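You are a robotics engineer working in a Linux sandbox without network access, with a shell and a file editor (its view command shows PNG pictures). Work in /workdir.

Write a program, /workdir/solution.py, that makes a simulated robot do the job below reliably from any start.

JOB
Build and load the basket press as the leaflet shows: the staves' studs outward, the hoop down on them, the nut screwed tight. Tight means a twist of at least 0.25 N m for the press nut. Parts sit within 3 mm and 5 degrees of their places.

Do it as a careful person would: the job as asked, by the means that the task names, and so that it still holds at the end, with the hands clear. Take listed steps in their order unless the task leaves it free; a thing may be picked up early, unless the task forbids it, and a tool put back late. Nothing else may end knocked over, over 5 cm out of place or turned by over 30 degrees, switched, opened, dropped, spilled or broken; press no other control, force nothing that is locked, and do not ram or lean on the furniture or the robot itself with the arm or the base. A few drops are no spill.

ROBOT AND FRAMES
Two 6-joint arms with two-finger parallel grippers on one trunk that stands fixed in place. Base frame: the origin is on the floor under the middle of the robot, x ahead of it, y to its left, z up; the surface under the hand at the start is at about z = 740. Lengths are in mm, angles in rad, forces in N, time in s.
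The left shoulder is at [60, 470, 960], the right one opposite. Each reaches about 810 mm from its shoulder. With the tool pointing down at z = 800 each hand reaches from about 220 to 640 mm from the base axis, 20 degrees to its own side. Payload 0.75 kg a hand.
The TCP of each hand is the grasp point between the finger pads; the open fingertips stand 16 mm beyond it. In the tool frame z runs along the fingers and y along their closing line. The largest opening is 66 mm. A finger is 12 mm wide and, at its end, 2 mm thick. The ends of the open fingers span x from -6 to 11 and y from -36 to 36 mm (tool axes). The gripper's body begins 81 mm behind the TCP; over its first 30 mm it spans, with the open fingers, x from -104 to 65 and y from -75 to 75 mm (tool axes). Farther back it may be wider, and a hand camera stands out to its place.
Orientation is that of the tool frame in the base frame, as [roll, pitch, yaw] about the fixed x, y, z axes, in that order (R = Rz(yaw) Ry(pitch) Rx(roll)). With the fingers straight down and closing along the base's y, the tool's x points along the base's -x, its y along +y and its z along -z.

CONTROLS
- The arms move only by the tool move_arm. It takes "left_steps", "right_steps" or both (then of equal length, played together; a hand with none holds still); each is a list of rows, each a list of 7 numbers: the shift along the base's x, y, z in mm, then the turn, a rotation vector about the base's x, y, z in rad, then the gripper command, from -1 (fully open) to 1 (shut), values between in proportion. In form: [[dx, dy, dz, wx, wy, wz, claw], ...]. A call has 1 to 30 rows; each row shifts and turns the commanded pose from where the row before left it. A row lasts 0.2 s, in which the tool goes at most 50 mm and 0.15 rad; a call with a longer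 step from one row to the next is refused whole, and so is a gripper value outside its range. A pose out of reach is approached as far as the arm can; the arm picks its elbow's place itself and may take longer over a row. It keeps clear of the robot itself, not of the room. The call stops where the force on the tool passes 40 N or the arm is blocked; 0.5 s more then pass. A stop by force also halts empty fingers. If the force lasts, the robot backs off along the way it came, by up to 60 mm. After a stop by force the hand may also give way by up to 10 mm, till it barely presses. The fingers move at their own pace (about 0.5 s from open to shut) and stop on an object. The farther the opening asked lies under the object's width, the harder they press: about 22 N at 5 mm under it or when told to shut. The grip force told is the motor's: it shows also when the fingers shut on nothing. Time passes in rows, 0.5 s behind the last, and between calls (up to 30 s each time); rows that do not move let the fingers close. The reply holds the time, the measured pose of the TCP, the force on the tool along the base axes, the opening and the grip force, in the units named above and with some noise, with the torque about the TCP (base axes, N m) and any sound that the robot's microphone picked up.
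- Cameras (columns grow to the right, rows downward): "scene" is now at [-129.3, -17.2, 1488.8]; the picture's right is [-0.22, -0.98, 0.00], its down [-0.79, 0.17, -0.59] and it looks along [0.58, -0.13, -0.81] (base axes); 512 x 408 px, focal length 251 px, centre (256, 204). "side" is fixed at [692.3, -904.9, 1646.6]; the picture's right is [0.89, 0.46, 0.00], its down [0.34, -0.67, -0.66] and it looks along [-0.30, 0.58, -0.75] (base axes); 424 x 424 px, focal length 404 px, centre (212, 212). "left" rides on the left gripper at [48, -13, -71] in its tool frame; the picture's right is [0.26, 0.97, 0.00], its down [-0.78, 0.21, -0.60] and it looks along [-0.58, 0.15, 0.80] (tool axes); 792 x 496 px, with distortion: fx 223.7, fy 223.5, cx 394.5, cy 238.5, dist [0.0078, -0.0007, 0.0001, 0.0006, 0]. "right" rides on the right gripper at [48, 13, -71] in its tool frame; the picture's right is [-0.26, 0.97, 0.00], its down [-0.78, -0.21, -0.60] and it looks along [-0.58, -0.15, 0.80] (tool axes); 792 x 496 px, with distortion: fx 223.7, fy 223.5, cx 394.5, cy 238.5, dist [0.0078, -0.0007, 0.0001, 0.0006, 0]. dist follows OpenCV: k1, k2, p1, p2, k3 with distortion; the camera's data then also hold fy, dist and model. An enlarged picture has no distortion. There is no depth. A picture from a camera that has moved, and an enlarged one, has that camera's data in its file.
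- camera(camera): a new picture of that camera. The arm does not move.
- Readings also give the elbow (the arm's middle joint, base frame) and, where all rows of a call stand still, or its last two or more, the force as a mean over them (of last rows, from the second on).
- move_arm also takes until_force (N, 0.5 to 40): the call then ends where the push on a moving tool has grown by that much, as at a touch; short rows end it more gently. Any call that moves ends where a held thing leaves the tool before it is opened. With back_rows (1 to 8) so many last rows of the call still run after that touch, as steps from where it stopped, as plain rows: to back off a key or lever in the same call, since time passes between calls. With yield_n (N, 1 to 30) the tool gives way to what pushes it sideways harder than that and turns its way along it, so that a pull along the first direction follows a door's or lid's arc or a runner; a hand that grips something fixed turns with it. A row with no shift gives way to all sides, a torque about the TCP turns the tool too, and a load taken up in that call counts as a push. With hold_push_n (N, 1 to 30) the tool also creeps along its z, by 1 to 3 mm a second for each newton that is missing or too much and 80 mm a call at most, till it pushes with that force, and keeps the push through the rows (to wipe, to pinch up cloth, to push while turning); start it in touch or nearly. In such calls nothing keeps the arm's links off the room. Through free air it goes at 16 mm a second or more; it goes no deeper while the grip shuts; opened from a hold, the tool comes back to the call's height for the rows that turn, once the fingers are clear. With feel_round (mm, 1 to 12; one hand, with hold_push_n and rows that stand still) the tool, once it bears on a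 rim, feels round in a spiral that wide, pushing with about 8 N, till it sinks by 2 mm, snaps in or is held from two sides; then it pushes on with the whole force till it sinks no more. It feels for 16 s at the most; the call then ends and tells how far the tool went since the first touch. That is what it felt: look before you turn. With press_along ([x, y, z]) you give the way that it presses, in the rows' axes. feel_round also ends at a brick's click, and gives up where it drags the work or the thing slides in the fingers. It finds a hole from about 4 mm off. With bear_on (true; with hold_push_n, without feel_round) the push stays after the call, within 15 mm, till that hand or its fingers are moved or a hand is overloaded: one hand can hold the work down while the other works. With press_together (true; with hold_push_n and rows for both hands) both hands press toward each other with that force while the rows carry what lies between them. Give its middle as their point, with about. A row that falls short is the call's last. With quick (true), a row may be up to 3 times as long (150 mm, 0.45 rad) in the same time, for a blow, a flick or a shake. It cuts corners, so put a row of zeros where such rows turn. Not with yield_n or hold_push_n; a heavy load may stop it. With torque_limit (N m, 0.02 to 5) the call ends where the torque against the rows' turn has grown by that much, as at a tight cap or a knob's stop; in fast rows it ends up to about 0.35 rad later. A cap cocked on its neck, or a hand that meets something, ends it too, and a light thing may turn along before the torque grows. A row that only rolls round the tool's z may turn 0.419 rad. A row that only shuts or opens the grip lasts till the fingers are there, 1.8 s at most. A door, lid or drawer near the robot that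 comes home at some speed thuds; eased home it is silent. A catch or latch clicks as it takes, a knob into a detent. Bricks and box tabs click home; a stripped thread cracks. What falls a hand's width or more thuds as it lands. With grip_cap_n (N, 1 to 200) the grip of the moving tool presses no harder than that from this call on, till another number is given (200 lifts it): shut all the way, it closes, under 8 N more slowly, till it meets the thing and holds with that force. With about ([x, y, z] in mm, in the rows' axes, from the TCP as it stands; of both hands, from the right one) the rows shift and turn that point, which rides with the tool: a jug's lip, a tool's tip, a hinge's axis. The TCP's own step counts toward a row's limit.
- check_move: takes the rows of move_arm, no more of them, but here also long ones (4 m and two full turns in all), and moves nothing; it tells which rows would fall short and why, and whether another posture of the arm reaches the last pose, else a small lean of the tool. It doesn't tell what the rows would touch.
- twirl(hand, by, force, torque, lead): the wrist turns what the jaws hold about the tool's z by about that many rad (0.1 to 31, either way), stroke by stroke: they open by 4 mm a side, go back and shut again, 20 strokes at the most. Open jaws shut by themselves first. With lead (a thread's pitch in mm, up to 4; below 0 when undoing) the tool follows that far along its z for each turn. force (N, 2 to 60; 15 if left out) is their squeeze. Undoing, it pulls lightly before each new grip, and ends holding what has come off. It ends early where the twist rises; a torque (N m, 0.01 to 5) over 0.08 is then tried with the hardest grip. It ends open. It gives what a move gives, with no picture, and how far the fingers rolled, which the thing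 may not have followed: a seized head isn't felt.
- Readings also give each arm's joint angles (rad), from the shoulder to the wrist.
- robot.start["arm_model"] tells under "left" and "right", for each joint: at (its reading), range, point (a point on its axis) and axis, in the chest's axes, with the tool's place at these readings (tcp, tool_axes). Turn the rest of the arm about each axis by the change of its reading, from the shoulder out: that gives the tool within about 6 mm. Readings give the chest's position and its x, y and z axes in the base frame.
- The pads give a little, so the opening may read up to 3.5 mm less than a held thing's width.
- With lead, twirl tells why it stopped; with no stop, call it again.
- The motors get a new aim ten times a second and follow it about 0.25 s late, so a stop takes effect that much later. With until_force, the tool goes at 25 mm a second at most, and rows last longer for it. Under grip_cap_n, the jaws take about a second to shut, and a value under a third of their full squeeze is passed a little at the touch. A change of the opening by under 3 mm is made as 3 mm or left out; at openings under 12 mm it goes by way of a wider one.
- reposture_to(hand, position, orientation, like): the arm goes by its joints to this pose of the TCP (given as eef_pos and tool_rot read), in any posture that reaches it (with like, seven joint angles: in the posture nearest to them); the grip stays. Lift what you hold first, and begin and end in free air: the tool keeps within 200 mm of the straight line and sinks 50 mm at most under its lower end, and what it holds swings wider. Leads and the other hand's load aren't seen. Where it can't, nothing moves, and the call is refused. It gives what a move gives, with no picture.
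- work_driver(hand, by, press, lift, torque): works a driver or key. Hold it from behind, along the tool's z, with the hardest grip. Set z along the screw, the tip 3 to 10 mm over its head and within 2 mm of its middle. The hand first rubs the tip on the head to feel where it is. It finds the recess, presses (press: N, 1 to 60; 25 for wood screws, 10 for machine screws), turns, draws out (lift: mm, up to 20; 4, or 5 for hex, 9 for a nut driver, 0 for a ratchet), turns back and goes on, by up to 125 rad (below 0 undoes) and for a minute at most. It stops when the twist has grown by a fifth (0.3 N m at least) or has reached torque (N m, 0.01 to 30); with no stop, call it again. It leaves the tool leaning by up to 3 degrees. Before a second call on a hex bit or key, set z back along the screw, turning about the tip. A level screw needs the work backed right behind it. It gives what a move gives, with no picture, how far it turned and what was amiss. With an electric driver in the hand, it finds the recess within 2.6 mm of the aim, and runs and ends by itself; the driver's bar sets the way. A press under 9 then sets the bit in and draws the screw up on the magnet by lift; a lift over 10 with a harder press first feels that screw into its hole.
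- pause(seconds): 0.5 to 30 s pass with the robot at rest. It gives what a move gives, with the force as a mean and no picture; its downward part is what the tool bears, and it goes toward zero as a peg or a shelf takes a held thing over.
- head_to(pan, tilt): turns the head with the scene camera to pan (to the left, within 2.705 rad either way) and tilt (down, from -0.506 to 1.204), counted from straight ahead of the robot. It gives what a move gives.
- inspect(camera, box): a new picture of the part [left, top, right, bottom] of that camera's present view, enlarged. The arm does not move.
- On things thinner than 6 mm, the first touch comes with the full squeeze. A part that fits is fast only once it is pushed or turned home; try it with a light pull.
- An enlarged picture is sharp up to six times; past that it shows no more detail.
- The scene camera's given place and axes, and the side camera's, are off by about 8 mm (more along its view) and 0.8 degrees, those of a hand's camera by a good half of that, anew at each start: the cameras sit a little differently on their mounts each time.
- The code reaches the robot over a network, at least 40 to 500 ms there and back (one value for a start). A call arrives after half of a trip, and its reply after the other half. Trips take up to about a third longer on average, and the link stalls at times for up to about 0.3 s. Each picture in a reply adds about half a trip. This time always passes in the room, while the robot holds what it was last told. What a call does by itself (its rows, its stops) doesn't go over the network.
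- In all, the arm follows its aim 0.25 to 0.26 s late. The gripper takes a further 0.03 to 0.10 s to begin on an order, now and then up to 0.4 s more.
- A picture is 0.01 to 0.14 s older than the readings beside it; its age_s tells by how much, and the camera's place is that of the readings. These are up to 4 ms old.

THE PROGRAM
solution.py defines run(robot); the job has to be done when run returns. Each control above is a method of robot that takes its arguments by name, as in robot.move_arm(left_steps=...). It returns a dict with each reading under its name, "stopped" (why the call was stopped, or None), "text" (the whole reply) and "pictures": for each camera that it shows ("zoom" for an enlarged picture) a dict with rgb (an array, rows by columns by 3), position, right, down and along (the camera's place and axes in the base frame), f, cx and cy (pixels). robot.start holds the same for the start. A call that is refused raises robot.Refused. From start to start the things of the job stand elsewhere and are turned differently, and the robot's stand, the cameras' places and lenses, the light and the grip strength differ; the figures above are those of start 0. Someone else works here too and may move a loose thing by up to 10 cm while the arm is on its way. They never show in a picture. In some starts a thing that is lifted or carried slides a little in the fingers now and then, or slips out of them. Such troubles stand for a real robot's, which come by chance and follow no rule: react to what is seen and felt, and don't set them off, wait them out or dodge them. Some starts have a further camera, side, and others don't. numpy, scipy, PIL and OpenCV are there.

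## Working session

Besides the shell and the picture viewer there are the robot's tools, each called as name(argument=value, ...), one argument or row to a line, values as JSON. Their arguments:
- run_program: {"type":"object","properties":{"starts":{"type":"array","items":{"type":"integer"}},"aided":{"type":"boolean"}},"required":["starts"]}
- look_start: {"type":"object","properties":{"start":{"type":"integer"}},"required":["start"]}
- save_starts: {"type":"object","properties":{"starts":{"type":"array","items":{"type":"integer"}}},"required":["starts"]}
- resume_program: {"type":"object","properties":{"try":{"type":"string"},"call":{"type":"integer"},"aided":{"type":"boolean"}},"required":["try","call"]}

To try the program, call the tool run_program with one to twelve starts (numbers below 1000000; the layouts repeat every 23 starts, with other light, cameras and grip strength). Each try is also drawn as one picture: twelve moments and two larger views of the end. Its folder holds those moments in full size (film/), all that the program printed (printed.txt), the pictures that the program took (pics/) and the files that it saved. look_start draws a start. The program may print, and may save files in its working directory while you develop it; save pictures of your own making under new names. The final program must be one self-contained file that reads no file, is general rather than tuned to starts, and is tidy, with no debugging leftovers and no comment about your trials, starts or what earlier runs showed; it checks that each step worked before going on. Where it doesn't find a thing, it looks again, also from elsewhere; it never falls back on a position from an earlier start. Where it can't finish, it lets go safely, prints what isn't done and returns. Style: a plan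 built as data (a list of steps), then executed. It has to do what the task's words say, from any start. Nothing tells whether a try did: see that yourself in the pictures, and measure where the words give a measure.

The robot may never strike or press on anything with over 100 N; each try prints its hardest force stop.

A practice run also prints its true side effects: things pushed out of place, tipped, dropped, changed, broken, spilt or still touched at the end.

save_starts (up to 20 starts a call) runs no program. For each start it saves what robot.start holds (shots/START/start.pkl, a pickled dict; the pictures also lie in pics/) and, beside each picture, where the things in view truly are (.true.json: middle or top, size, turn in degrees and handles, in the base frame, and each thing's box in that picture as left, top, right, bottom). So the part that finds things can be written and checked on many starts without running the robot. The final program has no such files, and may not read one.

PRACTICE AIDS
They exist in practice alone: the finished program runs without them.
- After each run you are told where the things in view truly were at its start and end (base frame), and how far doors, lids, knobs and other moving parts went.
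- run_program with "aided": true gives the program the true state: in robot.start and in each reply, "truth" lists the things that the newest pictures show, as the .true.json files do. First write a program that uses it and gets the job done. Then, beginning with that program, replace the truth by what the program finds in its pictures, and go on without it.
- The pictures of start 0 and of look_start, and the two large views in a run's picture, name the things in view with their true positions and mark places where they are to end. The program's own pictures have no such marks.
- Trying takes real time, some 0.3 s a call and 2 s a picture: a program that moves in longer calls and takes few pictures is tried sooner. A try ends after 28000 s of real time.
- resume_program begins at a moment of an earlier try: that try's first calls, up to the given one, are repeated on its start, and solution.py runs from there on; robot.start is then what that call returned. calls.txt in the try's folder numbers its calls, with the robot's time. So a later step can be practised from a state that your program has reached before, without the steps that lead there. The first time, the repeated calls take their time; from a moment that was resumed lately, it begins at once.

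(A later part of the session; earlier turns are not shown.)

```bash
cd /workdir && cat src/3_views.py src/4_find.py
```

```text
# ---------------------------------------------------------------- pictures, and models fitted to their edges

Fit = namedtuple("Fit", "motion share count covariance")


class View:
    """A picture with its pinhole camera; colours are kept as log brightness and two log tints."""

    def __init__(self, rgb, f, centre, camera, screens=()):
        self.rgb, self.f, self.centre, self.camera = rgb, f, np.array(centre, float), camera
        self.screens = list(screens)
        r, g, b = np.log(rgb.astype(np.float32) + 14).transpose(2, 0, 1)
        self.colour = np.dstack([(r + g + b) / 3, r - b, 2 * g - r - b])
        self.size = np.array(rgb.shape[1::-1])

    def reduced(self, times):
        rgb = cv2.resize(self.rgb, None, fx=1 / times, fy=1 / times, interpolation=cv2.INTER_AREA)
        return View(rgb, self.f / times, (self.centre + 0.5) / times - 0.5, self.camera, self.screens)

    def pixels(self, points):
        """The pixels of points that are given in the camera's frame."""
        return self.f * points[..., :2] / np.maximum(points[..., 2:], 1) + self.centre

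    def project(self, points):
        return self.pixels(carry(inv(self.camera), points))

    def shows(self, pixels, margin=3):
        return ((pixels > margin) & (pixels < self.size - 1 - margin)).all(-1)

    def rays(self, pixels):
        flat = (np.asarray(pixels) - self.centre) / self.f
        return np.concatenate([flat, np.ones_like(flat[..., :1])], -1) @ self.camera[:3, :3].T

    def ground(self, pixels, height):
        """Where the pixels' rays meet a level plane."""
        rays, eye = self.rays(pixels), self.camera[:3, 3]
        return eye + rays * (height - eye[2]) / np.minimum(rays[..., 2:], -1e-3)

    def clear(self, points, screens=()):
        """Which of the points (base frame) no screen hides; a screen is (bulk, pose, margin)."""
        seen = np.ones(len(points), bool)
        for bulk, where, grow in [*self.screens, *screens]:
            local = inv(where)
            seen[seen] = ~bulk.hides(carry(local, self.camera[:3, 3]), carry(local, points[seen]), grow)
        return seen


def sample(image, pixels):
    pixels = np.asarray(pixels, np.float32)
    return cv2.remap(image, pixels[..., 0], pixels[..., 1], cv2.INTER_LINEAR, borderMode=cv2.BORDER_REPLICATE)


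def sight(view, shape, where, screens=(), most=300):
    """Edge points of a shape that a view shows: base frame, pixels, and normals in the picture."""
    index = shape.edges(carry(inv(where), view.camera[:3, 3]))
    local = inv(view.camera) @ where
    points = carry(local, shape.points[index])
    index = index[view.shows(view.pixels(points)) & (points[:, 2] > 10)]
    index = index[view.clear(carry(where, shape.points[index]), screens)]
    points = carry(local, shape.points[index])
    pixels = view.pixels(points)
    along = view.pixels(points + 0.1 * shape.along[index] @ local[:3, :3].T) - pixels
    weight = np.minimum(1, length(along) * points[:, 2] / (0.06 * view.f))
    keep = np.random.default_rng(0).random(len(index)) < weight * most / max(weight.sum(), 1)
    return carry(where, shape.points[index[keep]]), pixels[keep], unit(along[keep])[:, ::-1] * (1, -1)


def crossings(view, pixels, normals, span):
    """The edges that cross each normal: their offsets (px) and strengths (0 to 1), strongest first."""
    steps = np.arange(-span - 4, span + 5)[None, :, None]
    along = normals[:, None, ::-1] * (1, -1)
    lines = pixels[:, None] + steps * normals[:, None]
    left, middle, right = (sum(sample(view.colour, lines + (side + k) * along) for k in (-1, 0, 1)) / 3
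                           for side in (-3, 0, 3))
    kernel = np.array([[-0.1, -0.45, -0.75, 0, 0.75, 0.45, 0.1]], np.float32) / 1.3
    across = length(cv2.filter2D((left + middle + right) / 3, -1, kernel))
    askew = length(cv2.blur(left - right, (3, 1)))
    a, b, c = across[:, 3:-5], across[:, 4:-4], across[:, 5:-3]
    clean = np.maximum(b - 0.6 * askew[:, 4:-4], 0)
    strength = np.where((b > a) & (b >= c), clean ** 2 / (clean ** 2 + 0.09 ** 2), 0)
    offset = np.arange(-span, span + 1) + np.clip(0.5 * (c - a) / np.maximum(2 * b - a - c, 1e-6), -0.5, 0.5)
    best = np.argsort(-strength, axis=1)[:, :2 + span // 3]
    return np.take_along_axis(offset, best, 1), np.take_along_axis(strength, best, 1)


def levers(view, frame, points, normals):
    """How far points (base frame) move along their picture normals for a small twist of the frame."""
    p = carry(inv(view.camera), points)
    pull = np.c_[normals, -(normals * p[:, :2]).sum(1) / p[:, 2]] * view.f / p[:, 2:]
    pull = pull @ view.camera[:3, :3].T @ frame[:3, :3]
    return np.c_[pull, np.cross(carry(inv(frame), points), pull)]


def consensus(lever, offset, strength, mean, starts, width):
    """The change of unknowns (each of spread 1 about its mean) that lays most points on edges."""
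    rng = np.random.default_rng(1)
    values, axes = np.linalg.eigh(lever.T @ lever / len(lever))
    size = np.minimum(1.0, 1.2 * width / np.sqrt(np.maximum(values, 1e-9)))
    z = (rng.normal(size=(starts, len(mean))) * size * rng.uniform(0.3, 1, (starts, 1))) @ axes.T
    z[0] = 0
    trust = min(1.0, 80 / len(lever))
    for sigma in np.geomspace(width, 1.0, 7):
        miss = offset - (z @ lever.T)[..., None]
        weight = strength * np.exp(-0.5 * (miss / sigma) ** 2)
        weight *= trust / sigma ** 2 / (0.25 + weight.sum(2, keepdims=True))
        normal = (lever.T * weight.sum(2)[:, None]) @ lever + np.eye(len(mean))
        z = np.linalg.solve(normal, ((weight * offset).sum(2) @ lever + mean)[..., None])[..., 0]
    miss = offset - (z @ lever.T)[..., None]
    hits = (strength * np.exp(-0.5 * (miss / 1.3) ** 2)).max(2)
    best = np.argmax(hits.sum(1) * trust - 0.25 * ((z - mean) ** 2).sum(1))
    return z[best], hits[best].mean(), np.linalg.inv(normal[best])


def outlines(view, bodies, screens=()):
    """What sight gives, for several bodies (shape, pose) that may hide each other."""
    parts = [sight(view, shape, where, [(s, w, 0.0) for j, (s, w) in enumerate(bodies) if j != k] + list(screens),
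                   400 if shape is SHAPES["press"] else 250) for k, (shape, where) in enumerate(bodies)]
    return [np.concatenate(column) for column in zip(*parts)]


def align(views, bodies, frame, spread, screens=(), spans=(10, 4), starts=60, start=np.eye(4)):
    """Move bodies as one, about a frame and within a spread, till their edges lie on those of the views."""
    spread = np.array(spread, float)
    total = untwist(inv(frame) @ start @ frame)
    for span in spans:
        motion = frame @ twist(total) @ inv(frame)
        found = []
        for view in views:
            points, pixels, normals = outlines(view, [(s, motion @ w) for s, w in bodies], screens)
            if len(points) >= 12:
                found.append((levers(view, motion @ frame, points, normals), *crossings(view, pixels, normals, span)))
        if not found:
            return Fit(motion, 0.0, 0, np.diag(spread ** 2))
        lever, offset, strength = (np.concatenate(column) for column in zip(*found))
        step, share, covariance = consensus(lever * spread, offset, strength, -total / spread, starts, span / 3)
        total = untwist(twist(total) @ twist(step * spread))
        starts = max(6, starts // 4)
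    return Fit(frame @ twist(total) @ inv(frame), share, len(lever), covariance * np.outer(spread, spread))


def edge_maps(view, blur):
    """For eight directions, how clearly an edge crosses each pixel."""
    smooth = cv2.GaussianBlur(view.colour, (0, 0), 0.8)
    gx, gy = (cv2.Sobel(smooth, -1, *d, scale=0.25) for d in ((1, 0), (0, 1)))
    xx, xy, yy = (cv2.GaussianBlur((a * b).sum(2), (0, 0), 0.8) for a, b in ((gx, gx), (gx, gy), (gy, gy)))
    power = np.hypot(xx - yy, 2 * xy) + 1e-9
    level = power / (power + 0.08 ** 2)
    maps = []
    for a in np.arange(8) * PI / 4:
        agree = ((xx - yy) * np.float32(np.cos(a)) + 2 * xy * np.float32(np.sin(a))) / power
        crest = level * np.maximum(agree, 0) ** 2
        maps.append(cv2.GaussianBlur(crest - 0.7 * cv2.blur(crest, (15, 15)), (0, 0), blur))
    return np.array(maps)


def direction(normals):
    return np.round(np.arctan2(normals[..., 1], normals[..., 0]) * 8 / PI).astype(int) % 8


def hunt(view, bodies, frame, spread, screens=(), tries=4):
    """Like align, for bodies that may lie far from where they are expected in the picture."""
    ray = carry(inv(view.camera), frame[:3, 3])
    small = view.reduced(max(1, round(view.f / ray[2] / 1.3)))
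    _, pixels, normals = outlines(small, bodies, screens)
    if len(pixels) < 12:
        return Fit(np.eye(4), 0.0, 0, np.diag(np.square(spread)))
    reach = int(min(120, 3 * max(spread[:3]) * small.f / ray[2] + 4))
    maps = np.pad(edge_maps(small, 1.2), ((0, 0), (reach, reach), (reach, reach)))
    score = sum(maps[k, v:v + 2 * reach + 1, u:u + 2 * reach + 1]
                for (u, v), k in zip(pixels.round().astype(int), direction(normals)))
    peaks = np.argwhere(score >= cv2.dilate(score, np.ones((7, 7))))
    fits = []
    for v, u in peaks[np.argsort(-score[tuple(peaks.T)])[:tries]] - reach:
        moved = unit(ray + np.array([u, v, 0]) * ray[2] / small.f) * length(ray)
        fits.append(align([small], bodies, frame, spread, screens, (8, 4), 60,
                          shift(*view.camera[:3, :3] @ (moved - ray))))
    best = max(fits, key=lambda fit: fit.share * min(1, fit.count / len(pixels)))
    return align([view], bodies, frame, spread, screens, (8, 4), 30, best.motion)


# ---------------------------------------------------------------- finding things on the bench

CELL = 2.5                                         # the grid on which things are sought
LYING = (3, 3, 2.5, 0.005, 0.005, 0.12)            # how far from a place on the grid a thing may lie
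LEANING = (3, 3, 3, 0.14, 0.14, 0.14)              # the same for one that is not flat on the bench
BEARINGS = unit(np.array([b for b in product(range(-2, 3), repeat=3) if b > (0, 0, 0) and np.gcd.reduce(b) == 1]))
TUMBLES = pose(Rotation.from_quat(np.random.default_rng(0).normal(size=(3500, 4))).as_matrix())
Find = namedtuple("Find", "score kind where")


class Thing:
    def __init__(self, kind, where):
        self.kind, self.shape, self.where = kind, SHAPES[kind], where
        self.seat, self.moves = None, 0

    def body(self):
        return self.shape, self.where

    def corners(self):
        return carry(self.where, self.shape.corners)

    def frame(self):
        return pose(at=carry(self.where, self.shape.middle))


class Evidence:
    """For each place over the bench, how well the views agree that an edge runs there."""

    def __init__(self, views, bodies, middle):
        self.sharp, self.views = views, [view.reduced(2) for view in views]
        self.maps = [np.int8(np.round(120 * edge_maps(view, 1.0))) for view in self.views]
        self.screens, self.layers = [(shape.bulk, where, 2) for shape, where in bodies], {}
        self.grid = np.dstack(np.mgrid[150:825:CELL, -615:615:CELL]).astype(np.float32) + np.float32((0, middle))
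        self.coarse = self.grid[3::6, 3::6].reshape(-1, 2)
        wood = prism(np.mgrid[200:620:12, -620:320:12].reshape(2, -1).T, BENCH)
        self.wood = [np.median(np.vstack([self.tints(view, wood), (0.4, 0)]), 0) for view in self.views]

    def tints(self, view, points):
        """The tints at those of the points that a view shows."""
        pixels = view.project(points)
        return sample(view.colour, pixels[None])[0, view.shows(pixels) & view.clear(points, self.screens), 1:]

    def fine(self, values):
        return values.reshape(len(self.grid) // 6, -1).repeat(6, 0).repeat(6, 1)

    def agreement(self, pictures, height, bearings):
        """The mean of the views' maps over the grid at a height, for edges with each of some bearings."""
        points, coarse = np.dstack([self.grid, np.full_like(self.grid[..., 0], height)]), prism(self.coarse, height)
        totals, count = np.zeros((len(bearings), *self.grid.shape[:2]), np.int16), 0.7
        for view, maps in zip(self.views, pictures):
            pixels = view.project(points).round().astype(np.int32)
            seen = view.shows(pixels, 1) & self.fine(view.clear(coarse, self.screens))
            pixels, count = seen * (pixels[..., 1] * view.size[0] + pixels[..., 0]), count + seen
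            for total, along in zip(totals, bearings):
                way = view.project(coarse + along) - view.project(coarse)
                total += seen * maps.ravel()[pixels + maps[0].size * self.fine(direction(way[:, ::-1] * (1, -1)))]
        return totals / np.float32(count)

    def volume(self, kind):
        """On a grid of twice the cell that also runs upward: a kind's edges of each bearing, and its inside (0 to 5)."""
        masks = [np.int8([cv2.dilate(np.uint8(tinted(kind, view.colour[..., 1:] - wood)), None)] * 8)
                 for view, wood in zip(self.views, self.wood)]
        slabs = []
        for height in BENCH + np.arange(0, 220, 2 * CELL):
            inside = self.agreement(masks, height, BEARINGS[:1])[0] ** 3
            layers = [*self.agreement(self.maps, height, BEARINGS) * cv2.dilate(inside, None) / 3, 6 * inside]
            slabs.append(np.uint8([np.clip(cv2.pyrDown(layer) + 0.5, 0, 5) for layer in layers]))
        return np.stack(slabs, 1)

    def peaks(self, shape, rest, count):
        """The likeliest poses of a shape that lies on the bench in a given way."""
        eyes = carry(inv(rest), 500 * lathe((0.7, 1), sides=8))
        seen = np.bincount(np.concatenate([shape.edges(eye) for eye in eyes]), minlength=len(shape.points))
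        index = np.searchsorted(np.cumsum(seen), np.linspace(1, seen.sum(), 90))
        reach = length(carry(rest, shape.corners)[:, :2]).max()
        poses = turn("z", np.linspace(0, 2 * PI, 4 * round(max(9, reach / 5)), endpoint=False)) @ rest
        stamps = [list(map(stamp, carry(placed, shape.points[index]), shape.along[index] @ placed[:3, :3].T))
                  for placed in poses]
        wanted = {layer for row in stamps for layer, _ in row} - set(self.layers)
        for height in {height for height, _ in wanted}:
            bearings = [along for level, along in wanted if level == height]
            for along, layer in zip(bearings, self.agreement(self.maps, height, bearings)):
                self.layers[height, along] = np.pad(np.int8(np.round(layer)), 100)
        rows, columns = self.grid.shape[:2]
        scores = np.zeros((len(poses), rows, columns), np.int16)
        for score, row in zip(scores, stamps):
            for layer, (i, j) in row:
                score += self.layers[layer][i:i + rows, j:j + columns]
        best = scores.max(0)
        cells = np.argwhere((best >= cv2.dilate(best, np.ones((9, 9)))) & (best > 0))
        return [shift(*self.grid[i, j], BENCH) @ poses[np.argmax(scores[:, i, j])]
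                for i, j in cells[np.argsort(-best[tuple(cells.T)])[:count]]]

    def tumbled(self, kind, count):
        """Like peaks, for a part that may lean on other things or lie on them."""
        shape, volume, ranked = SHAPES[kind], self.volume(kind), []
        flat, size = volume.reshape(len(volume), -1), volume.shape[1:]
        for placed in [*TUMBLES, *(turn("z", k * PI / 20) @ rest for rest in KINDS[kind].rests for k in range(40))]:
            placed = shift(*-carry(placed, shape.corners).min(0)) @ placed
            upper = np.flatnonzero(np.maximum(shape.n1 @ placed[2, :3], shape.n2 @ placed[2, :3]) > 0.1)
            index = upper[np.linspace(0, len(upper) - 1, 40).astype(int)]
            x, y, z = np.round(carry(placed, [*shape.points[index], *shape.inside[:10]]) / (2 * CELL)).astype(int).T
            layers = [*np.abs(shape.along[index] @ (BEARINGS @ placed[:3, :3]).T).argmax(1), *[-1] * 10]
            starts = np.ravel_multi_index((z, x, y), size)
            score = np.zeros(flat.shape[1] - starts.max(), np.uint8)
            for layer, start in zip(layers, starts):
                score += flat[layer, start:start + len(score)]
            z, x, y = np.unravel_index(np.argmax(score), size)
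            ranked.append((-int(score.max()), shift(*self.grid[2 * x, 2 * y], BENCH + 2 * CELL * z) @ placed))
        poses = np.array([where for _, where in sorted(ranked, key=lambda entry: entry[0])[:600]])
        middles = carry(poses, shape.middle[None])
        return poses[np.tril(length(middles - middles[:, 0]) < 25).sum(1) <= 6][:count]

    def weigh(self, kind, where, spread=LYING):
        """Fit a thing from about its pose, and score it by its edges and its tint."""
        shape = SHAPES[kind]
        fit = align(self.sharp, [(shape, where)], pose(at=carry(where, shape.middle)), spread, self.screens, (6, 3), 20)
        where = fit.motion @ where
        seen = np.vstack([self.tints(view, carry(where, shape.inside)) - wood for view, wood in zip(self.views, self.wood)])
        alike = tinted(kind, seen).sum() / (len(seen) + 1)
        return Find(fit.share * fit.count / (fit.count + 25) * min(1, 0.25 + alike), kind, where)

    def seek(self, kind, count, anyhow=False):
        """Scored poses of a kind of thing that stands upright or lies anyhow, the best first."""
        finds = [self.weigh(kind, where) for rest in (KINDS[kind].rests if anyhow else [SAME])
                 for where in self.peaks(SHAPES[kind], rest, count)]
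        for where in self.tumbled(kind, 4 * count) if anyhow else ():
            find = self.weigh(kind, where, LEANING)
            finds.append(Find(0.93 * find.score, kind, right_way_up(kind, find.where)))
        return sorted(finds, key=lambda find: -find.score)

    def leaflet(self):
        """The pose at which the leaflet's lower outline has most paper inside it and least outside."""
        view, sheet = self.views[0], turn("y", LEAFLET_LEAN)
        shade = np.median(view.colour[..., 0])
        paper = np.clip((self.wood[0][0] - view.colour[..., 1]) / 0.2, 0, 1) * (view.colour[..., 0] > shade - 0.2)
        paper = cv2.GaussianBlur(paper.astype(np.float32), (0, 0), 2.5)
        inner, outer = (carry(sheet, [(0, y, gap) for y in range(-200, 201, 25)]
                              + [(0, side * (212.5 - gap), z) for side in (-1, 1) for z in range(12, 110, 12)])
                        for gap in (10, -10))
        places, best = pose(at=prism(self.grid[::2, ::2].reshape(-1, 2), BENCH)), Find(0, "leaflet", SAME)
        for yaw in np.arange(-0.6, 0.6, 0.03):
            poses = places @ turn("z", yaw)
            score = sum(sign * sample(paper, view.project(carry(poses, points)).reshape(len(self.grid) // 2, -1, 2))
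                        for sign, points in ((1, inner), (-1, outer))).reshape(len(poses), -1).mean(1)
            if score.max() > best.score:
                best = Find(score.max(), "leaflet", poses[np.argmax(score)])
        return best


def tinted(kind, tints):
    """Which tints, counted from the bench's, are those of a kind of thing."""
    own = np.array(TINTS[kind])
    return ((tints - 0.4 * own) @ (own * (1, 6)) > 0) & (tints[..., 0] * own[0] > -0.03)


def stamp(point, along):
    """The layer (height, bearing) that is nearest to a point of an edge, and the point's cell in that layer."""
    level = abs(along[2]) < 0.3
    height = 4 * round(point[2] / 4) if level else 20 * round(point[2] / 20)
    heading = np.round(np.arctan2(along[1], along[0]) * 8 / PI) % 8 * PI / 8
    bearing = (np.cos(heading), np.sin(heading), 0) if level else np.round(2.4 * along * np.sign(along[2])) + 0.0
    cell = 100 + np.round((point + along * (height - point[2]) * along[2])[:2] / CELL).astype(int)
    return (BENCH + height, tuple(bearing)), cell


def right_way_up(kind, where):
    """The most upright of the poses in which a part looks as it does in this one."""
    middle, ends = shift(*SHAPES[kind].middle), KINDS[kind].ends
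    poses = where @ middle @ turn("y", np.arange(ends) * 2 * PI / ends) @ inv(middle)
    return poses[np.argmax(poses[:, 2, 2])]


def overlap(a, b):
    """Whether two bodies (shape, pose) reach well into each other."""
    return any(first.distance(carry(inv(here) @ there, points)).min() < -depth
               for (first, here), (second, there) in ((a, b), (b, a))
               for points, depth in ((second.inside, 2), (second.points, 3.5)))


def facing(views, thing, screens, doubt=0):
    """A thing's pose, turned if the views show its stud, lugs, wings or rib elsewhere by more than some doubt."""
    if thing.kind not in TELLTALES:
        return thing.where
    feature, remainder, turns = TELLTALES[thing.kind]
    poses = [where for where in thing.where @ turns if where[2, 2] * thing.where[2, 2] > -0.5]
    evidence = doubt * np.eye(len(poses))[0]
    for (k, where), view in product(enumerate(poses), views):
        _, pixels, normals = sight(view, feature, where, [(remainder, where, -0.15), *screens])
        if len(pixels):
            offset, strength = crossings(view, pixels, normals, 3)
            evidence[k] += ((strength * np.exp(-0.5 * (offset / 1.3) ** 2)).max(1) - 0.3).sum()
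    return poses[np.argmax(evidence)]


def registered(view, bodies):
    """A view with its camera moved by the little that lays known bodies on their edges."""
    fit = align([view], [body for body in bodies if body[0] is not SHAPES["leaflet"]], view.camera,
                (2, 2, 2, 0.003, 0.003, 0.003), spans=(8, 4), starts=24)
    moved = copy(view)
    moved.camera = inv(fit.motion) @ view.camera if fit.share > 0.4 else view.camera
    return moved


def inventory(views, known, wanted, middle, hints=()):
    """Things of the wanted kinds beside the known bodies: on the bench about a y, or at hints (kind, pose)."""
    found, missing = [], list(wanted)
    for least, search in ((0.55, None), (0.55, "upright"), (0.5, "anyhow"), (0.37, "anyhow"))[not hints:]:
        bodies = known + [(SHAPES[find.kind], find.where) for find in found]
        views = [registered(view, bodies) for view in views]
        evidence = Evidence(views, bodies, middle)
        finds = [find for kind in set(missing) if search
                 for find in evidence.seek(kind, missing.count(kind) + 4, search == "anyhow")]
        finds += [evidence.weigh(kind, where) for kind, where in hints if kind in missing]
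        del evidence
        for find in sorted(finds, key=lambda find: -find.score):
            body = (SHAPES[find.kind], find.where)
            if find.score > least and find.kind in missing and not any(overlap(body, other) for other in bodies):
                found.append(find)
                bodies.append(body)
                missing.remove(find.kind)
        if not missing:
            break
    things = [Thing(find.kind, find.where) for find in found]
    views = [registered(view, bodies) for view in views]
    for thing in things:
        screens = [(*other.body(), 1.5) for other in things if other is not thing]
        screens += [(shape.bulk, where, 2) for shape, where in known]
        for _ in range(2):
            thing.where = align(views, [thing.body()], thing.frame(), LYING, screens, (4, 3), 20).motion @ thing.where
            thing.where = facing(views, thing, screens)
    return things, missing
```

```bash
cd /workdir && cat src/5_arms.py src/6_rig.py
```

```text
# ---------------------------------------------------------------- the robot's cameras and arms

WIDEST = 66.0
JOINT_LOW = np.array([-2.0, -1.6, 0.42, -2.2, 0.2, -3.0])
JOINT_HIGH = np.array([2.0, 1.205, 2.9, 2.2, 2.12, 3.0])
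DECK = Bulk([cuboid(-240, 177, -608, 608, 770, 835)])
FINGER = Bulk([[(x, y, z) for x0, x1, y0, y1, z in ((-0.5, 10, 0, 2.2, 16), (-17, 21, 5.8, 26.5, -38))
                for x in (x0, x1) for y in (y0, y1)], cuboid(-23, 25, 6, 26.5, -82, -38)])
PALM = Bulk([cuboid(-36, 32, -75, 75, -112, -81), cuboid(-112, -55, -23, 23, -140, -92),
             cuboid(-60, 30, -28, 28, -228, -112)])
FOREARM = Bulk([cuboid(-32, 32, -48, 48, 140, 325), cuboid(-25, 25, -32, 32, -25, 140)])
UPPER_ARM = Bulk([cuboid(-22, 22, -40, 40, 0, 240), cuboid(-25, 85, -52, 52, 240, 330)])
SKIN = np.array([(x, y, z) for z in (16, 10, 3, -5, -13, -21, -29, -38, -48, -58, -70)
                 for x in np.linspace(np.interp(-z, (-16, 58), (-0.5, -23)), np.interp(-z, (-16, 50), (10, 24)), 5)
                 for y in (np.interp(-z, (-16, 58), (0, 7)), np.interp(-z, (-16, 38), (2.2, 26.5)))])
HAND_BALLS = np.array([(x, y, -97, 17) for x in (-20, 16) for y in range(-60, 61, 15)]
                      + [(-82, 0, -116, 31), (-48, 0, -122, 18), (40, 0, -95, 14)]
                      + [(0, 0, z, 33) for z in (-130, -155, -180, -205)])
ARM_BALLS = np.array([(0, 0, z, 50 if z > 140 else 35) for z in range(20, 301, 28)])


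def fingers(tool, opening, margin):
    return [(FINGER, tool @ np.diag([1.0, side, 1, 1]) @ shift(y=opening / 2), margin) for side in (1, -1)]


def camera_pose(picture):
    u, _, vt = np.linalg.svd(np.array([picture[key] for key in ("right", "down", "along")]).T)
    return pose(u @ vt, picture["position"])


def burden(q):
    """How heavily the arm's weight bears on each joint, about 1 at the most."""
    upper, fore, hand = np.moveaxis(np.sin(np.cumsum(q[..., [1, 2, 4]], -1) + (0.2, 0, 0)), -1, 0)
    return np.stack(np.broadcast_arrays(0, upper + 0.6 * fore, fore, 0, hand, 0), -1)


class Lag:
    """How far an arm's readings come to rest from their aim: a linear model that is learnt from its moves.

    Its unknowns are the aim's own error (shift and turn), a part that holds only nearby, and each
    joint's sag, friction, and friction under load.
    """

    usual = np.array([(0, 0, 0, 0, 0, 0), (0, 0, 0, 0, 0, 0), (0, 19, 6, 0, 5, 0),
                      (2.2, 2.8, 4, 3.3, 3.5, 3.3), (0, 10, 3, 0, 0, 0)]).ravel() / 1000
    spread = np.array([(3000, 3000, 4000, 8, 8, 8), (1.5, 2, 2, 1.5, 2, 1), (0, 4, 3, 0, 4, 0),
                       (1, 2, 2, 1.5, 2, 1), (0, 3, 1, 0, 1, 0)]).ravel() / 1000
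    scatter = np.array([1.5, 2.5, 3, 2.5, 3, 2.5]) / 1000

    def __init__(self, arm):
        self.arm, self.values, self.covariance = arm, self.usual.copy(), np.diag(self.spread ** 2)

    def terms(self, q, way):
        tool, steps = self.arm.chain(q)[2], np.eye(6) * 1e-4
        nudged = self.arm.unfold(np.vstack([twist(steps[:3]) @ tool, tool @ twist(steps[3:])]))
        slopes = (nudged - self.arm.unfold(tool)).T * 1e4
        return np.hstack([slopes, np.eye(6), *map(np.diag, (burden(q), -way * np.ones(6), -way * np.abs(burden(q))))])

    def at(self, q, way):
        """The lags at these readings, for joints that come rising (way 1) or falling (-1)."""
        return self.terms(q, way) @ self.values

    def forget(self, part, share):
        """Give up a share of what is known of six of the unknowns."""
        kept = np.where(np.arange(30) // 6 == part, np.sqrt(1 - share), 1)
        self.values = self.usual + kept * (self.values - self.usual)
        self.covariance = np.outer(kept, kept) * self.covariance + np.diag((1 - kept ** 2) * self.spread ** 2)

    def learn(self, moved, most):
        """Note the lags after a move through free air, unless the tool ended over some mm from where it should."""
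        arm, way = self.arm, np.sign(moved) * (np.abs(moved) > 0.004)
        self.forget(0, 0.002)
        self.forget(1, min(1, 0.03 + 2 * length(moved[:5])))
        terms = self.terms(arm.q, way)
        miss = arm.q - arm.aim - terms @ self.values
        if length((arm.tool(arm.q - miss * np.abs(way)) - arm.tool())[:3, 3]) < most:
            noise = np.diag(self.scatter ** 2 + (way == 0) * (self.at(arm.q, 1) - self.at(arm.q, 0)) ** 2)
            gain = np.linalg.solve(terms @ self.covariance @ terms.T + noise, terms @ self.covariance).T
            self.values, self.covariance = self.values + gain @ miss, self.covariance - gain @ terms @ self.covariance
            tool, error = arm.chain(arm.aim)[2], self.values[:6]
            arm.aim = arm.unfold(shift(*error[:3]) @ tool @ twist([0, 0, 0, *error[3:]]))
            self.values[:6] = 0


class Camera:
    """A camera whose told place is off by errors that are estimated from pictures."""

    spread = np.array([8, 8, 12, 0.014, 0.014, 0.014])

    def __init__(self, name, start):
        self.name, picture = name, start["pictures"][name]
        self.told = camera_pose(picture)
        self.size = np.array(picture["rgb"].shape[1::-1])
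        self.f, self.centre = picture["f"], np.array([picture["cx"], picture["cy"]])
        self.error = np.zeros(len(self.spread))

    def place(self, told, error):
        return told @ twist(error)

    def box(self, points, margin):
        """The part of the picture that shows the points with a margin in mm."""
        local = carry(inv(self.place(self.told, self.error)), points)
        depth = np.maximum(local[:, 2:], 20)
        low, high = (self.f * (local[:, :2] + side * margin) / depth + self.centre for side in (-1, 1))
        return np.clip(low.min(0), 0, self.size), np.clip(high.max(0), 0, self.size)


class Arm(Camera):
    """An arm with its hand camera. Its errors: base twist, joint offsets, sag, and the camera's mount."""

    spread = np.array([5, 5, 4, 0.003, 0.003, 0.003] + [0.03] * 6 + [0.006] * 3 + [3, 3, 3, 0.007, 0.007, 0.007])

    def __init__(self, name, start):
        super().__init__(name, start)
        self.side = 1 if name == "left" else -1
        self.shoulder = shift(60, 470 * self.side, 960)
        self.mount = np.eye(4)
        self.read(start)
        self.mount = inv(self.told) @ camera_pose(start["pictures"][name])
        self.read(start)
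        self.lag = Lag(self)
        self.aim, self.opening = self.q - self.lag.at(self.q, 0), WIDEST
        self.load, self.tried = None, []
        self.home = shift(260, 400 if name == "left" else -520, 1120) @ DOWN

    def read(self, reply):
        tool = pose(Rotation.from_euler("xyz", reply[self.name + "_tool_rot"]).as_matrix(),
                    reply[self.name + "_eef_pos"])
        self.q, self.told = self.unfold(tool), tool @ self.mount
        self.width, self.force = reply[self.name + "_gripper_width"], np.array(reply[self.name + "_ft_force"])
        self.torque = reply[self.name + "_ft_torque"][2]

    def chain(self, q):
        """The frames of upper arm, forearm and tool for joint angles, without errors."""
        q = np.moveaxis(q, -1, 0)
        upper = self.shoulder @ turn("z", q[0]) @ turn("y", q[1])
        fore = upper @ shift(59.55, 0, 300) @ turn("y", q[2]) @ turn("z", q[3])
        return upper, fore, fore @ shift(z=300) @ turn("y", q[4]) @ turn("z", q[5]) @ shift(z=199.8)

    def unfold(self, tool):
        """The joint angles for tool poses, without errors; the elbow is straight if they are too far."""
        wrist = tool[..., :3, 3] - 199.8 * tool[..., :3, 2] - self.shoulder[:3, 3]
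        upper, crank = np.hypot(59.55, 300), np.arctan2(59.55, 300)
        bend = np.arccos(np.clip((length(wrist) ** 2 - upper ** 2 - 300 ** 2) / (600 * upper), -1, 1))
        q1 = np.arctan2(wrist[..., 1], wrist[..., 0])
        q2 = (np.arctan2(length(wrist[..., :2]), wrist[..., 2]) - crank
              - np.arctan2(300 * np.sin(bend), upper + 300 * np.cos(bend)))
        rest = inv(turn("z", q1) @ turn("y", q2 + bend + crank)) @ tool
        return np.stack([q1, q2, bend + crank, np.arctan2(rest[..., 1, 2], rest[..., 0, 2]),
                         np.arccos(np.clip(rest[..., 2, 2], -1, 1)),
                         np.arctan2(rest[..., 2, 1], -rest[..., 2, 0])], -1)

    @staticmethod
    def offsets(q, error):
        """How far the joints truly stand from their readings."""
        return error[6:12] + burden(q) * (0, error[12], error[13], 0, error[14], 0)

    def links(self, q, error=None):
        error = self.error if error is None else error
        base = self.shoulder @ twist(error[:6]) @ inv(self.shoulder)
        return [base @ frame for frame in self.chain(q + self.offsets(q, error))]

    def tool(self, q=None):
        """Where the tool truly is at these readings, or now."""
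        return self.links(self.q if q is None else q)[2]

    def solve(self, tool):
        """The readings at which the tool truly has these poses."""
        q = self.unfold(self.shoulder @ inv(self.shoulder @ twist(self.error[:6])) @ tool)
        return q - self.offsets(q - self.error[6:12], self.error)

    def lens(self):
        """The hand camera's true pose in the tool frame."""
        return twist(self.error[15:]) @ self.mount

    def place(self, told, error):
        return self.links(self.unfold(told @ inv(self.mount)), error)[2] @ twist(error[15:]) @ self.mount

    def screens(self, margin):
        """The parts of this arm, as things that hide what lies behind them."""
        upper, fore, tool = self.links(self.q)
        return fingers(tool, self.width, margin) + [(PALM, tool, margin), (FOREARM, fore, margin + 5),
                                                    (UPPER_ARM, upper, margin + 5)]

    def balls(self, q, opening):
        """Balls that stand for the hand and forearm: their middles for each row of readings, and radii."""
        _, fore, tool = self.links(q)
        skin = SKIN + (0, opening / 2, 0)
        hand = np.vstack([HAND_BALLS, (*carry(self.lens(), (0, 0, -8)), 15)])
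        middles = [carry(tool, skin), carry(tool, skin * (1, -1, 1)), carry(tool, hand[:, :3]),
                   carry(fore, ARM_BALLS[:, :3])]
        return np.concatenate(middles, 1), np.r_[np.zeros(2 * len(SKIN)), hand[:, 3], ARM_BALLS[:, 3]]

    def aim_for(self, q):
        """The aim that should bring the readings to q; a joint that is about there keeps the lag it has."""
        way = q - self.q
        kept = np.clip(self.q - self.aim, self.lag.at(self.q, 1), self.lag.at(self.q, -1))
        return q - kept - np.clip(np.abs(way) / 0.003, 0, 1) * (self.lag.at(q, np.sign(way)) - kept)


def within_reach(q):
    """How far (rad) the joints are from their limits; negative if they are past them."""
    return np.minimum(q - JOINT_LOW, JOINT_HIGH - q).min(-1)


Sighting = namedtuple("Sighting", "camera told mark seen weights")


class Calibration:
    """Estimates the cameras' and arms' errors, and where the fixed things are, from sightings of those."""

    def __init__(self, cameras):
        self.cameras, self.marks, self.sightings = cameras, {}, []

    def add(self, camera, told, view, mark, fit):
        seen = inv(view.camera) @ fit.motion @ self.marks[mark]
        lever = np.array([untwist(inv(seen) @ twist(step) @ seen) for step in np.diag([0.4] * 3 + [0.0015] * 3)])
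        covariance = 2 * fit.covariance + lever.T @ lever + np.diag([0.1] * 3 + [0.002] * 3) ** 2
        self.sightings.append(Sighting(camera, told, mark, seen, np.linalg.inv(np.linalg.cholesky(covariance))))

    def adjust(self):
        spread = np.concatenate([camera.spread for camera in self.cameras] + [(200, 200, 1)] * len(self.marks))
        cuts = np.cumsum([len(camera.spread) for camera in self.cameras])
        groups = [[np.array(column) for column in zip(*[(s.told, list(self.marks).index(s.mark), inv(s.seen), s.weights)
                                                        for s in self.sightings if s.camera is camera])]
                  for camera in self.cameras]

        def unpack(x):
            *errors, moves = np.split(x * spread, cuts)
            dx, dy, spin = moves.reshape(-1, 3).T
            return errors, np.array(list(self.marks.values())) @ shift(dx, dy) @ turn("z", spin)

        def misses(x):
            errors, marks = unpack(x)
            found = [x]
            for camera, error, group in zip(self.cameras, errors, groups):
                if group:
                    told, mark, unseen, weights = group
                    found.append((weights @ untwist(unseen @ inv(camera.place(told, error)) @ marks[mark])[..., None]))
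            return np.concatenate(found, axis=None)

        first = np.concatenate([camera.error for camera in self.cameras] + [np.zeros(3 * len(self.marks))]) / spread
        best = least_squares(misses, first, loss="soft_l1", f_scale=1.5, ftol=1e-4, max_nfev=25)
        errors, marks = unpack(best.x)
        for camera, error in zip(self.cameras, errors):
            camera.error = error
        self.marks = dict(zip(self.marks, marks))
        self.residual = best.fun[len(spread):].reshape(-1, 6)


class Trouble(Exception):
    """A step did not go as planned."""


class Rig:
    """The robot: its moves, in calibrated terms, and its pictures."""

    def __init__(self, robot):
        self.robot = robot
        self.scene = Camera("scene", robot.start)
        self.right, self.left = self.arms = [Arm(name, robot.start) for name in ("right", "left")]
        self.calibration = Calibration([self.scene, *self.arms])

    def play(self, arm, aims, opening=None, **options):
        """Send a list of joint aims as rows; tells why the arm was stopped, if it was."""
        arm.opening = arm.opening if opening is None else min(opening, WIDEST)
        first = untwist(inv(arm.chain(arm.aim)[2]) @ arm.chain(aims[0])[2])
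        aims = [*np.linspace(arm.aim, aims[0], 2 + int(max(length(first[:3]) / 30, length(first[3:]) / 0.13))), *aims[1:]]
        tools = arm.chain(np.array(aims))[2]
        rows = np.c_[np.diff(tools[:, :3, 3], axis=0), untwist(tools[1:] @ inv(tools[:-1]))[:, 3:],
                     np.full(len(aims) - 1, 1 - 2 * arm.opening / WIDEST)]
        for first in range(0, len(rows), 30):
            reply = self.robot.move_arm(**{arm.name + "_steps": rows[first:first + 30].tolist()}, **options)
            arm.read(reply)
            if reply["stopped"]:
                arm.aim = arm.q
                arm.lag.forget(0, 0.5)
                return reply["stopped"]
        arm.aim = aims[-1]
        return None

    def sweep(self, arm, stops, opening=None):
        """Go by the joints through a list of readings, easing into each."""
        aims, before = [arm.aim], arm.q
        for q in stops:
            goal = q - arm.lag.at(q, np.sign(q - before))
            tools = arm.chain(np.linspace(aims[-1], goal, 9))[2]
            steps = untwist(inv(tools[:-1]) @ tools[1:])
            count = int(12 * max(length(steps[:, :3]).max() / 42, length(steps[:, 3:]).max() / 0.135)) + 2
            ease = np.arange(1, count + 1)[:, None] / count
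            aims += list(aims[-1] + (goal - aims[-1]) * ease ** 2 * (3 - 2 * ease))
            way, before = q - before, q
        stopped = self.play(arm, aims[1:] + aims[-1:], opening)
        if stopped:
            raise Trouble(f"the {arm.name} arm was stopped on its way: {stopped}")
        arm.lag.learn(way, 60)

    def glide(self, arm, tool, step=8.0, free=True, opening=None, **options):
        """Move the tool in a straight line; free tells that it is to touch nothing."""
        start, before = arm.tool(), arm.q
        whole = untwist(inv(start) @ tool)
        count = int(max(length(whole[:3]) / step, length(whole[3:]) / (0.012 * step))) + 1
        path = arm.solve(start @ twist(whole * np.arange(1, count + 1)[:, None] / count))
        aims = path + arm.aim_for(path[-1]) - path[-1]
        stopped = self.play(arm, [*aims, aims[-1]], opening, **options)
        if free and not stopped:
            arm.lag.learn(path[-1] - before, 6)
        return stopped

    def settle(self, arm, tool, point, sideways, upright=2.0, step=8.0):
        """Bring a point of the tool to within some mm of where it is in that pose; tells if it got there."""
        for left in range(5, -1, -1):
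            miss = carry(arm.tool(), point) - carry(tool, point)
            if length(miss[:2]) < sideways and abs(miss[2]) < upright:
                return True
            if left:
                self.glide(arm, tool, step)
        return False

    def lower(self, arm, tool):
        """Go down to a pose in short stages, till the hand is there or is held up."""
        for height in [*np.arange(arm.tool()[2, 3] - tool[2, 3] - 6, 0, -6), -2]:
            stage = shift(z=height) @ tool
            if self.glide(arm, stage, step=3, free=False) or arm.tool()[2, 3] > stage[2, 3] + 4.5:
                return

    def relax(self, arm):
        """Stop pressing on what the hand touches."""
        self.play(arm, [arm.q - arm.lag.at(arm.q, 0)])

    def grip(self, arm, opening):
        self.play(arm, [arm.aim], opening)

    def shoot(self, camera, low, high):
        """An enlarged picture of a box in a camera's view."""
        zoom = np.clip((camera.size / np.maximum(high - low, 1)).min(), 1, 6)
        half = camera.size / zoom / 2
        middle = np.clip((low + high) / 2, half, camera.size - half)
        box = np.r_[middle - half, middle + half].round().astype(int).tolist()
        picture = self.robot.inspect(camera=camera.name, box=box)["pictures"]["zoom"]
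        camera.told = camera_pose(picture)
        screens = [(DECK, SAME, 3)]
        for arm in self.arms:
            screens += arm.screens(1.5)[:2] if arm is camera else arm.screens(6)
        return View(picture["rgb"], picture["f"], (picture["cx"] - 0.5, picture["cy"] - 0.5),
                    camera.place(camera.told, camera.error), screens)

    def look(self, camera, points, margin=12):
        return self.shoot(camera, *camera.box(points, margin))

    def mosaic(self, camera, low, zoom, columns, rows):
        """A view that is joined from enlarged tiles."""
        tile = camera.size / zoom
        tiles = [[self.shoot(camera, low + tile * (i, j), low + tile * (i + 1, j + 1)) for i in range(columns)]
                 for j in range(rows)]
        first = tiles[0][0]
        return View(np.vstack([np.hstack([view.rgb for view in row]) for row in tiles]),
                    first.f, first.centre, first.camera, first.screens)

    def panorama(self):
        """The whole bench as the head camera sees it."""
        low, high = self.scene.box(cuboid(170, 800, -850, 520, BENCH, BENCH + 110), 0)
        tile = self.scene.size / 4
        counts = np.ceil((high - low) / tile).astype(int)
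        low = np.clip((low + high - counts * tile) / 2, 0, self.scene.size - counts * tile).round()
        return self.mosaic(self.scene, low, 4, *counts)
```

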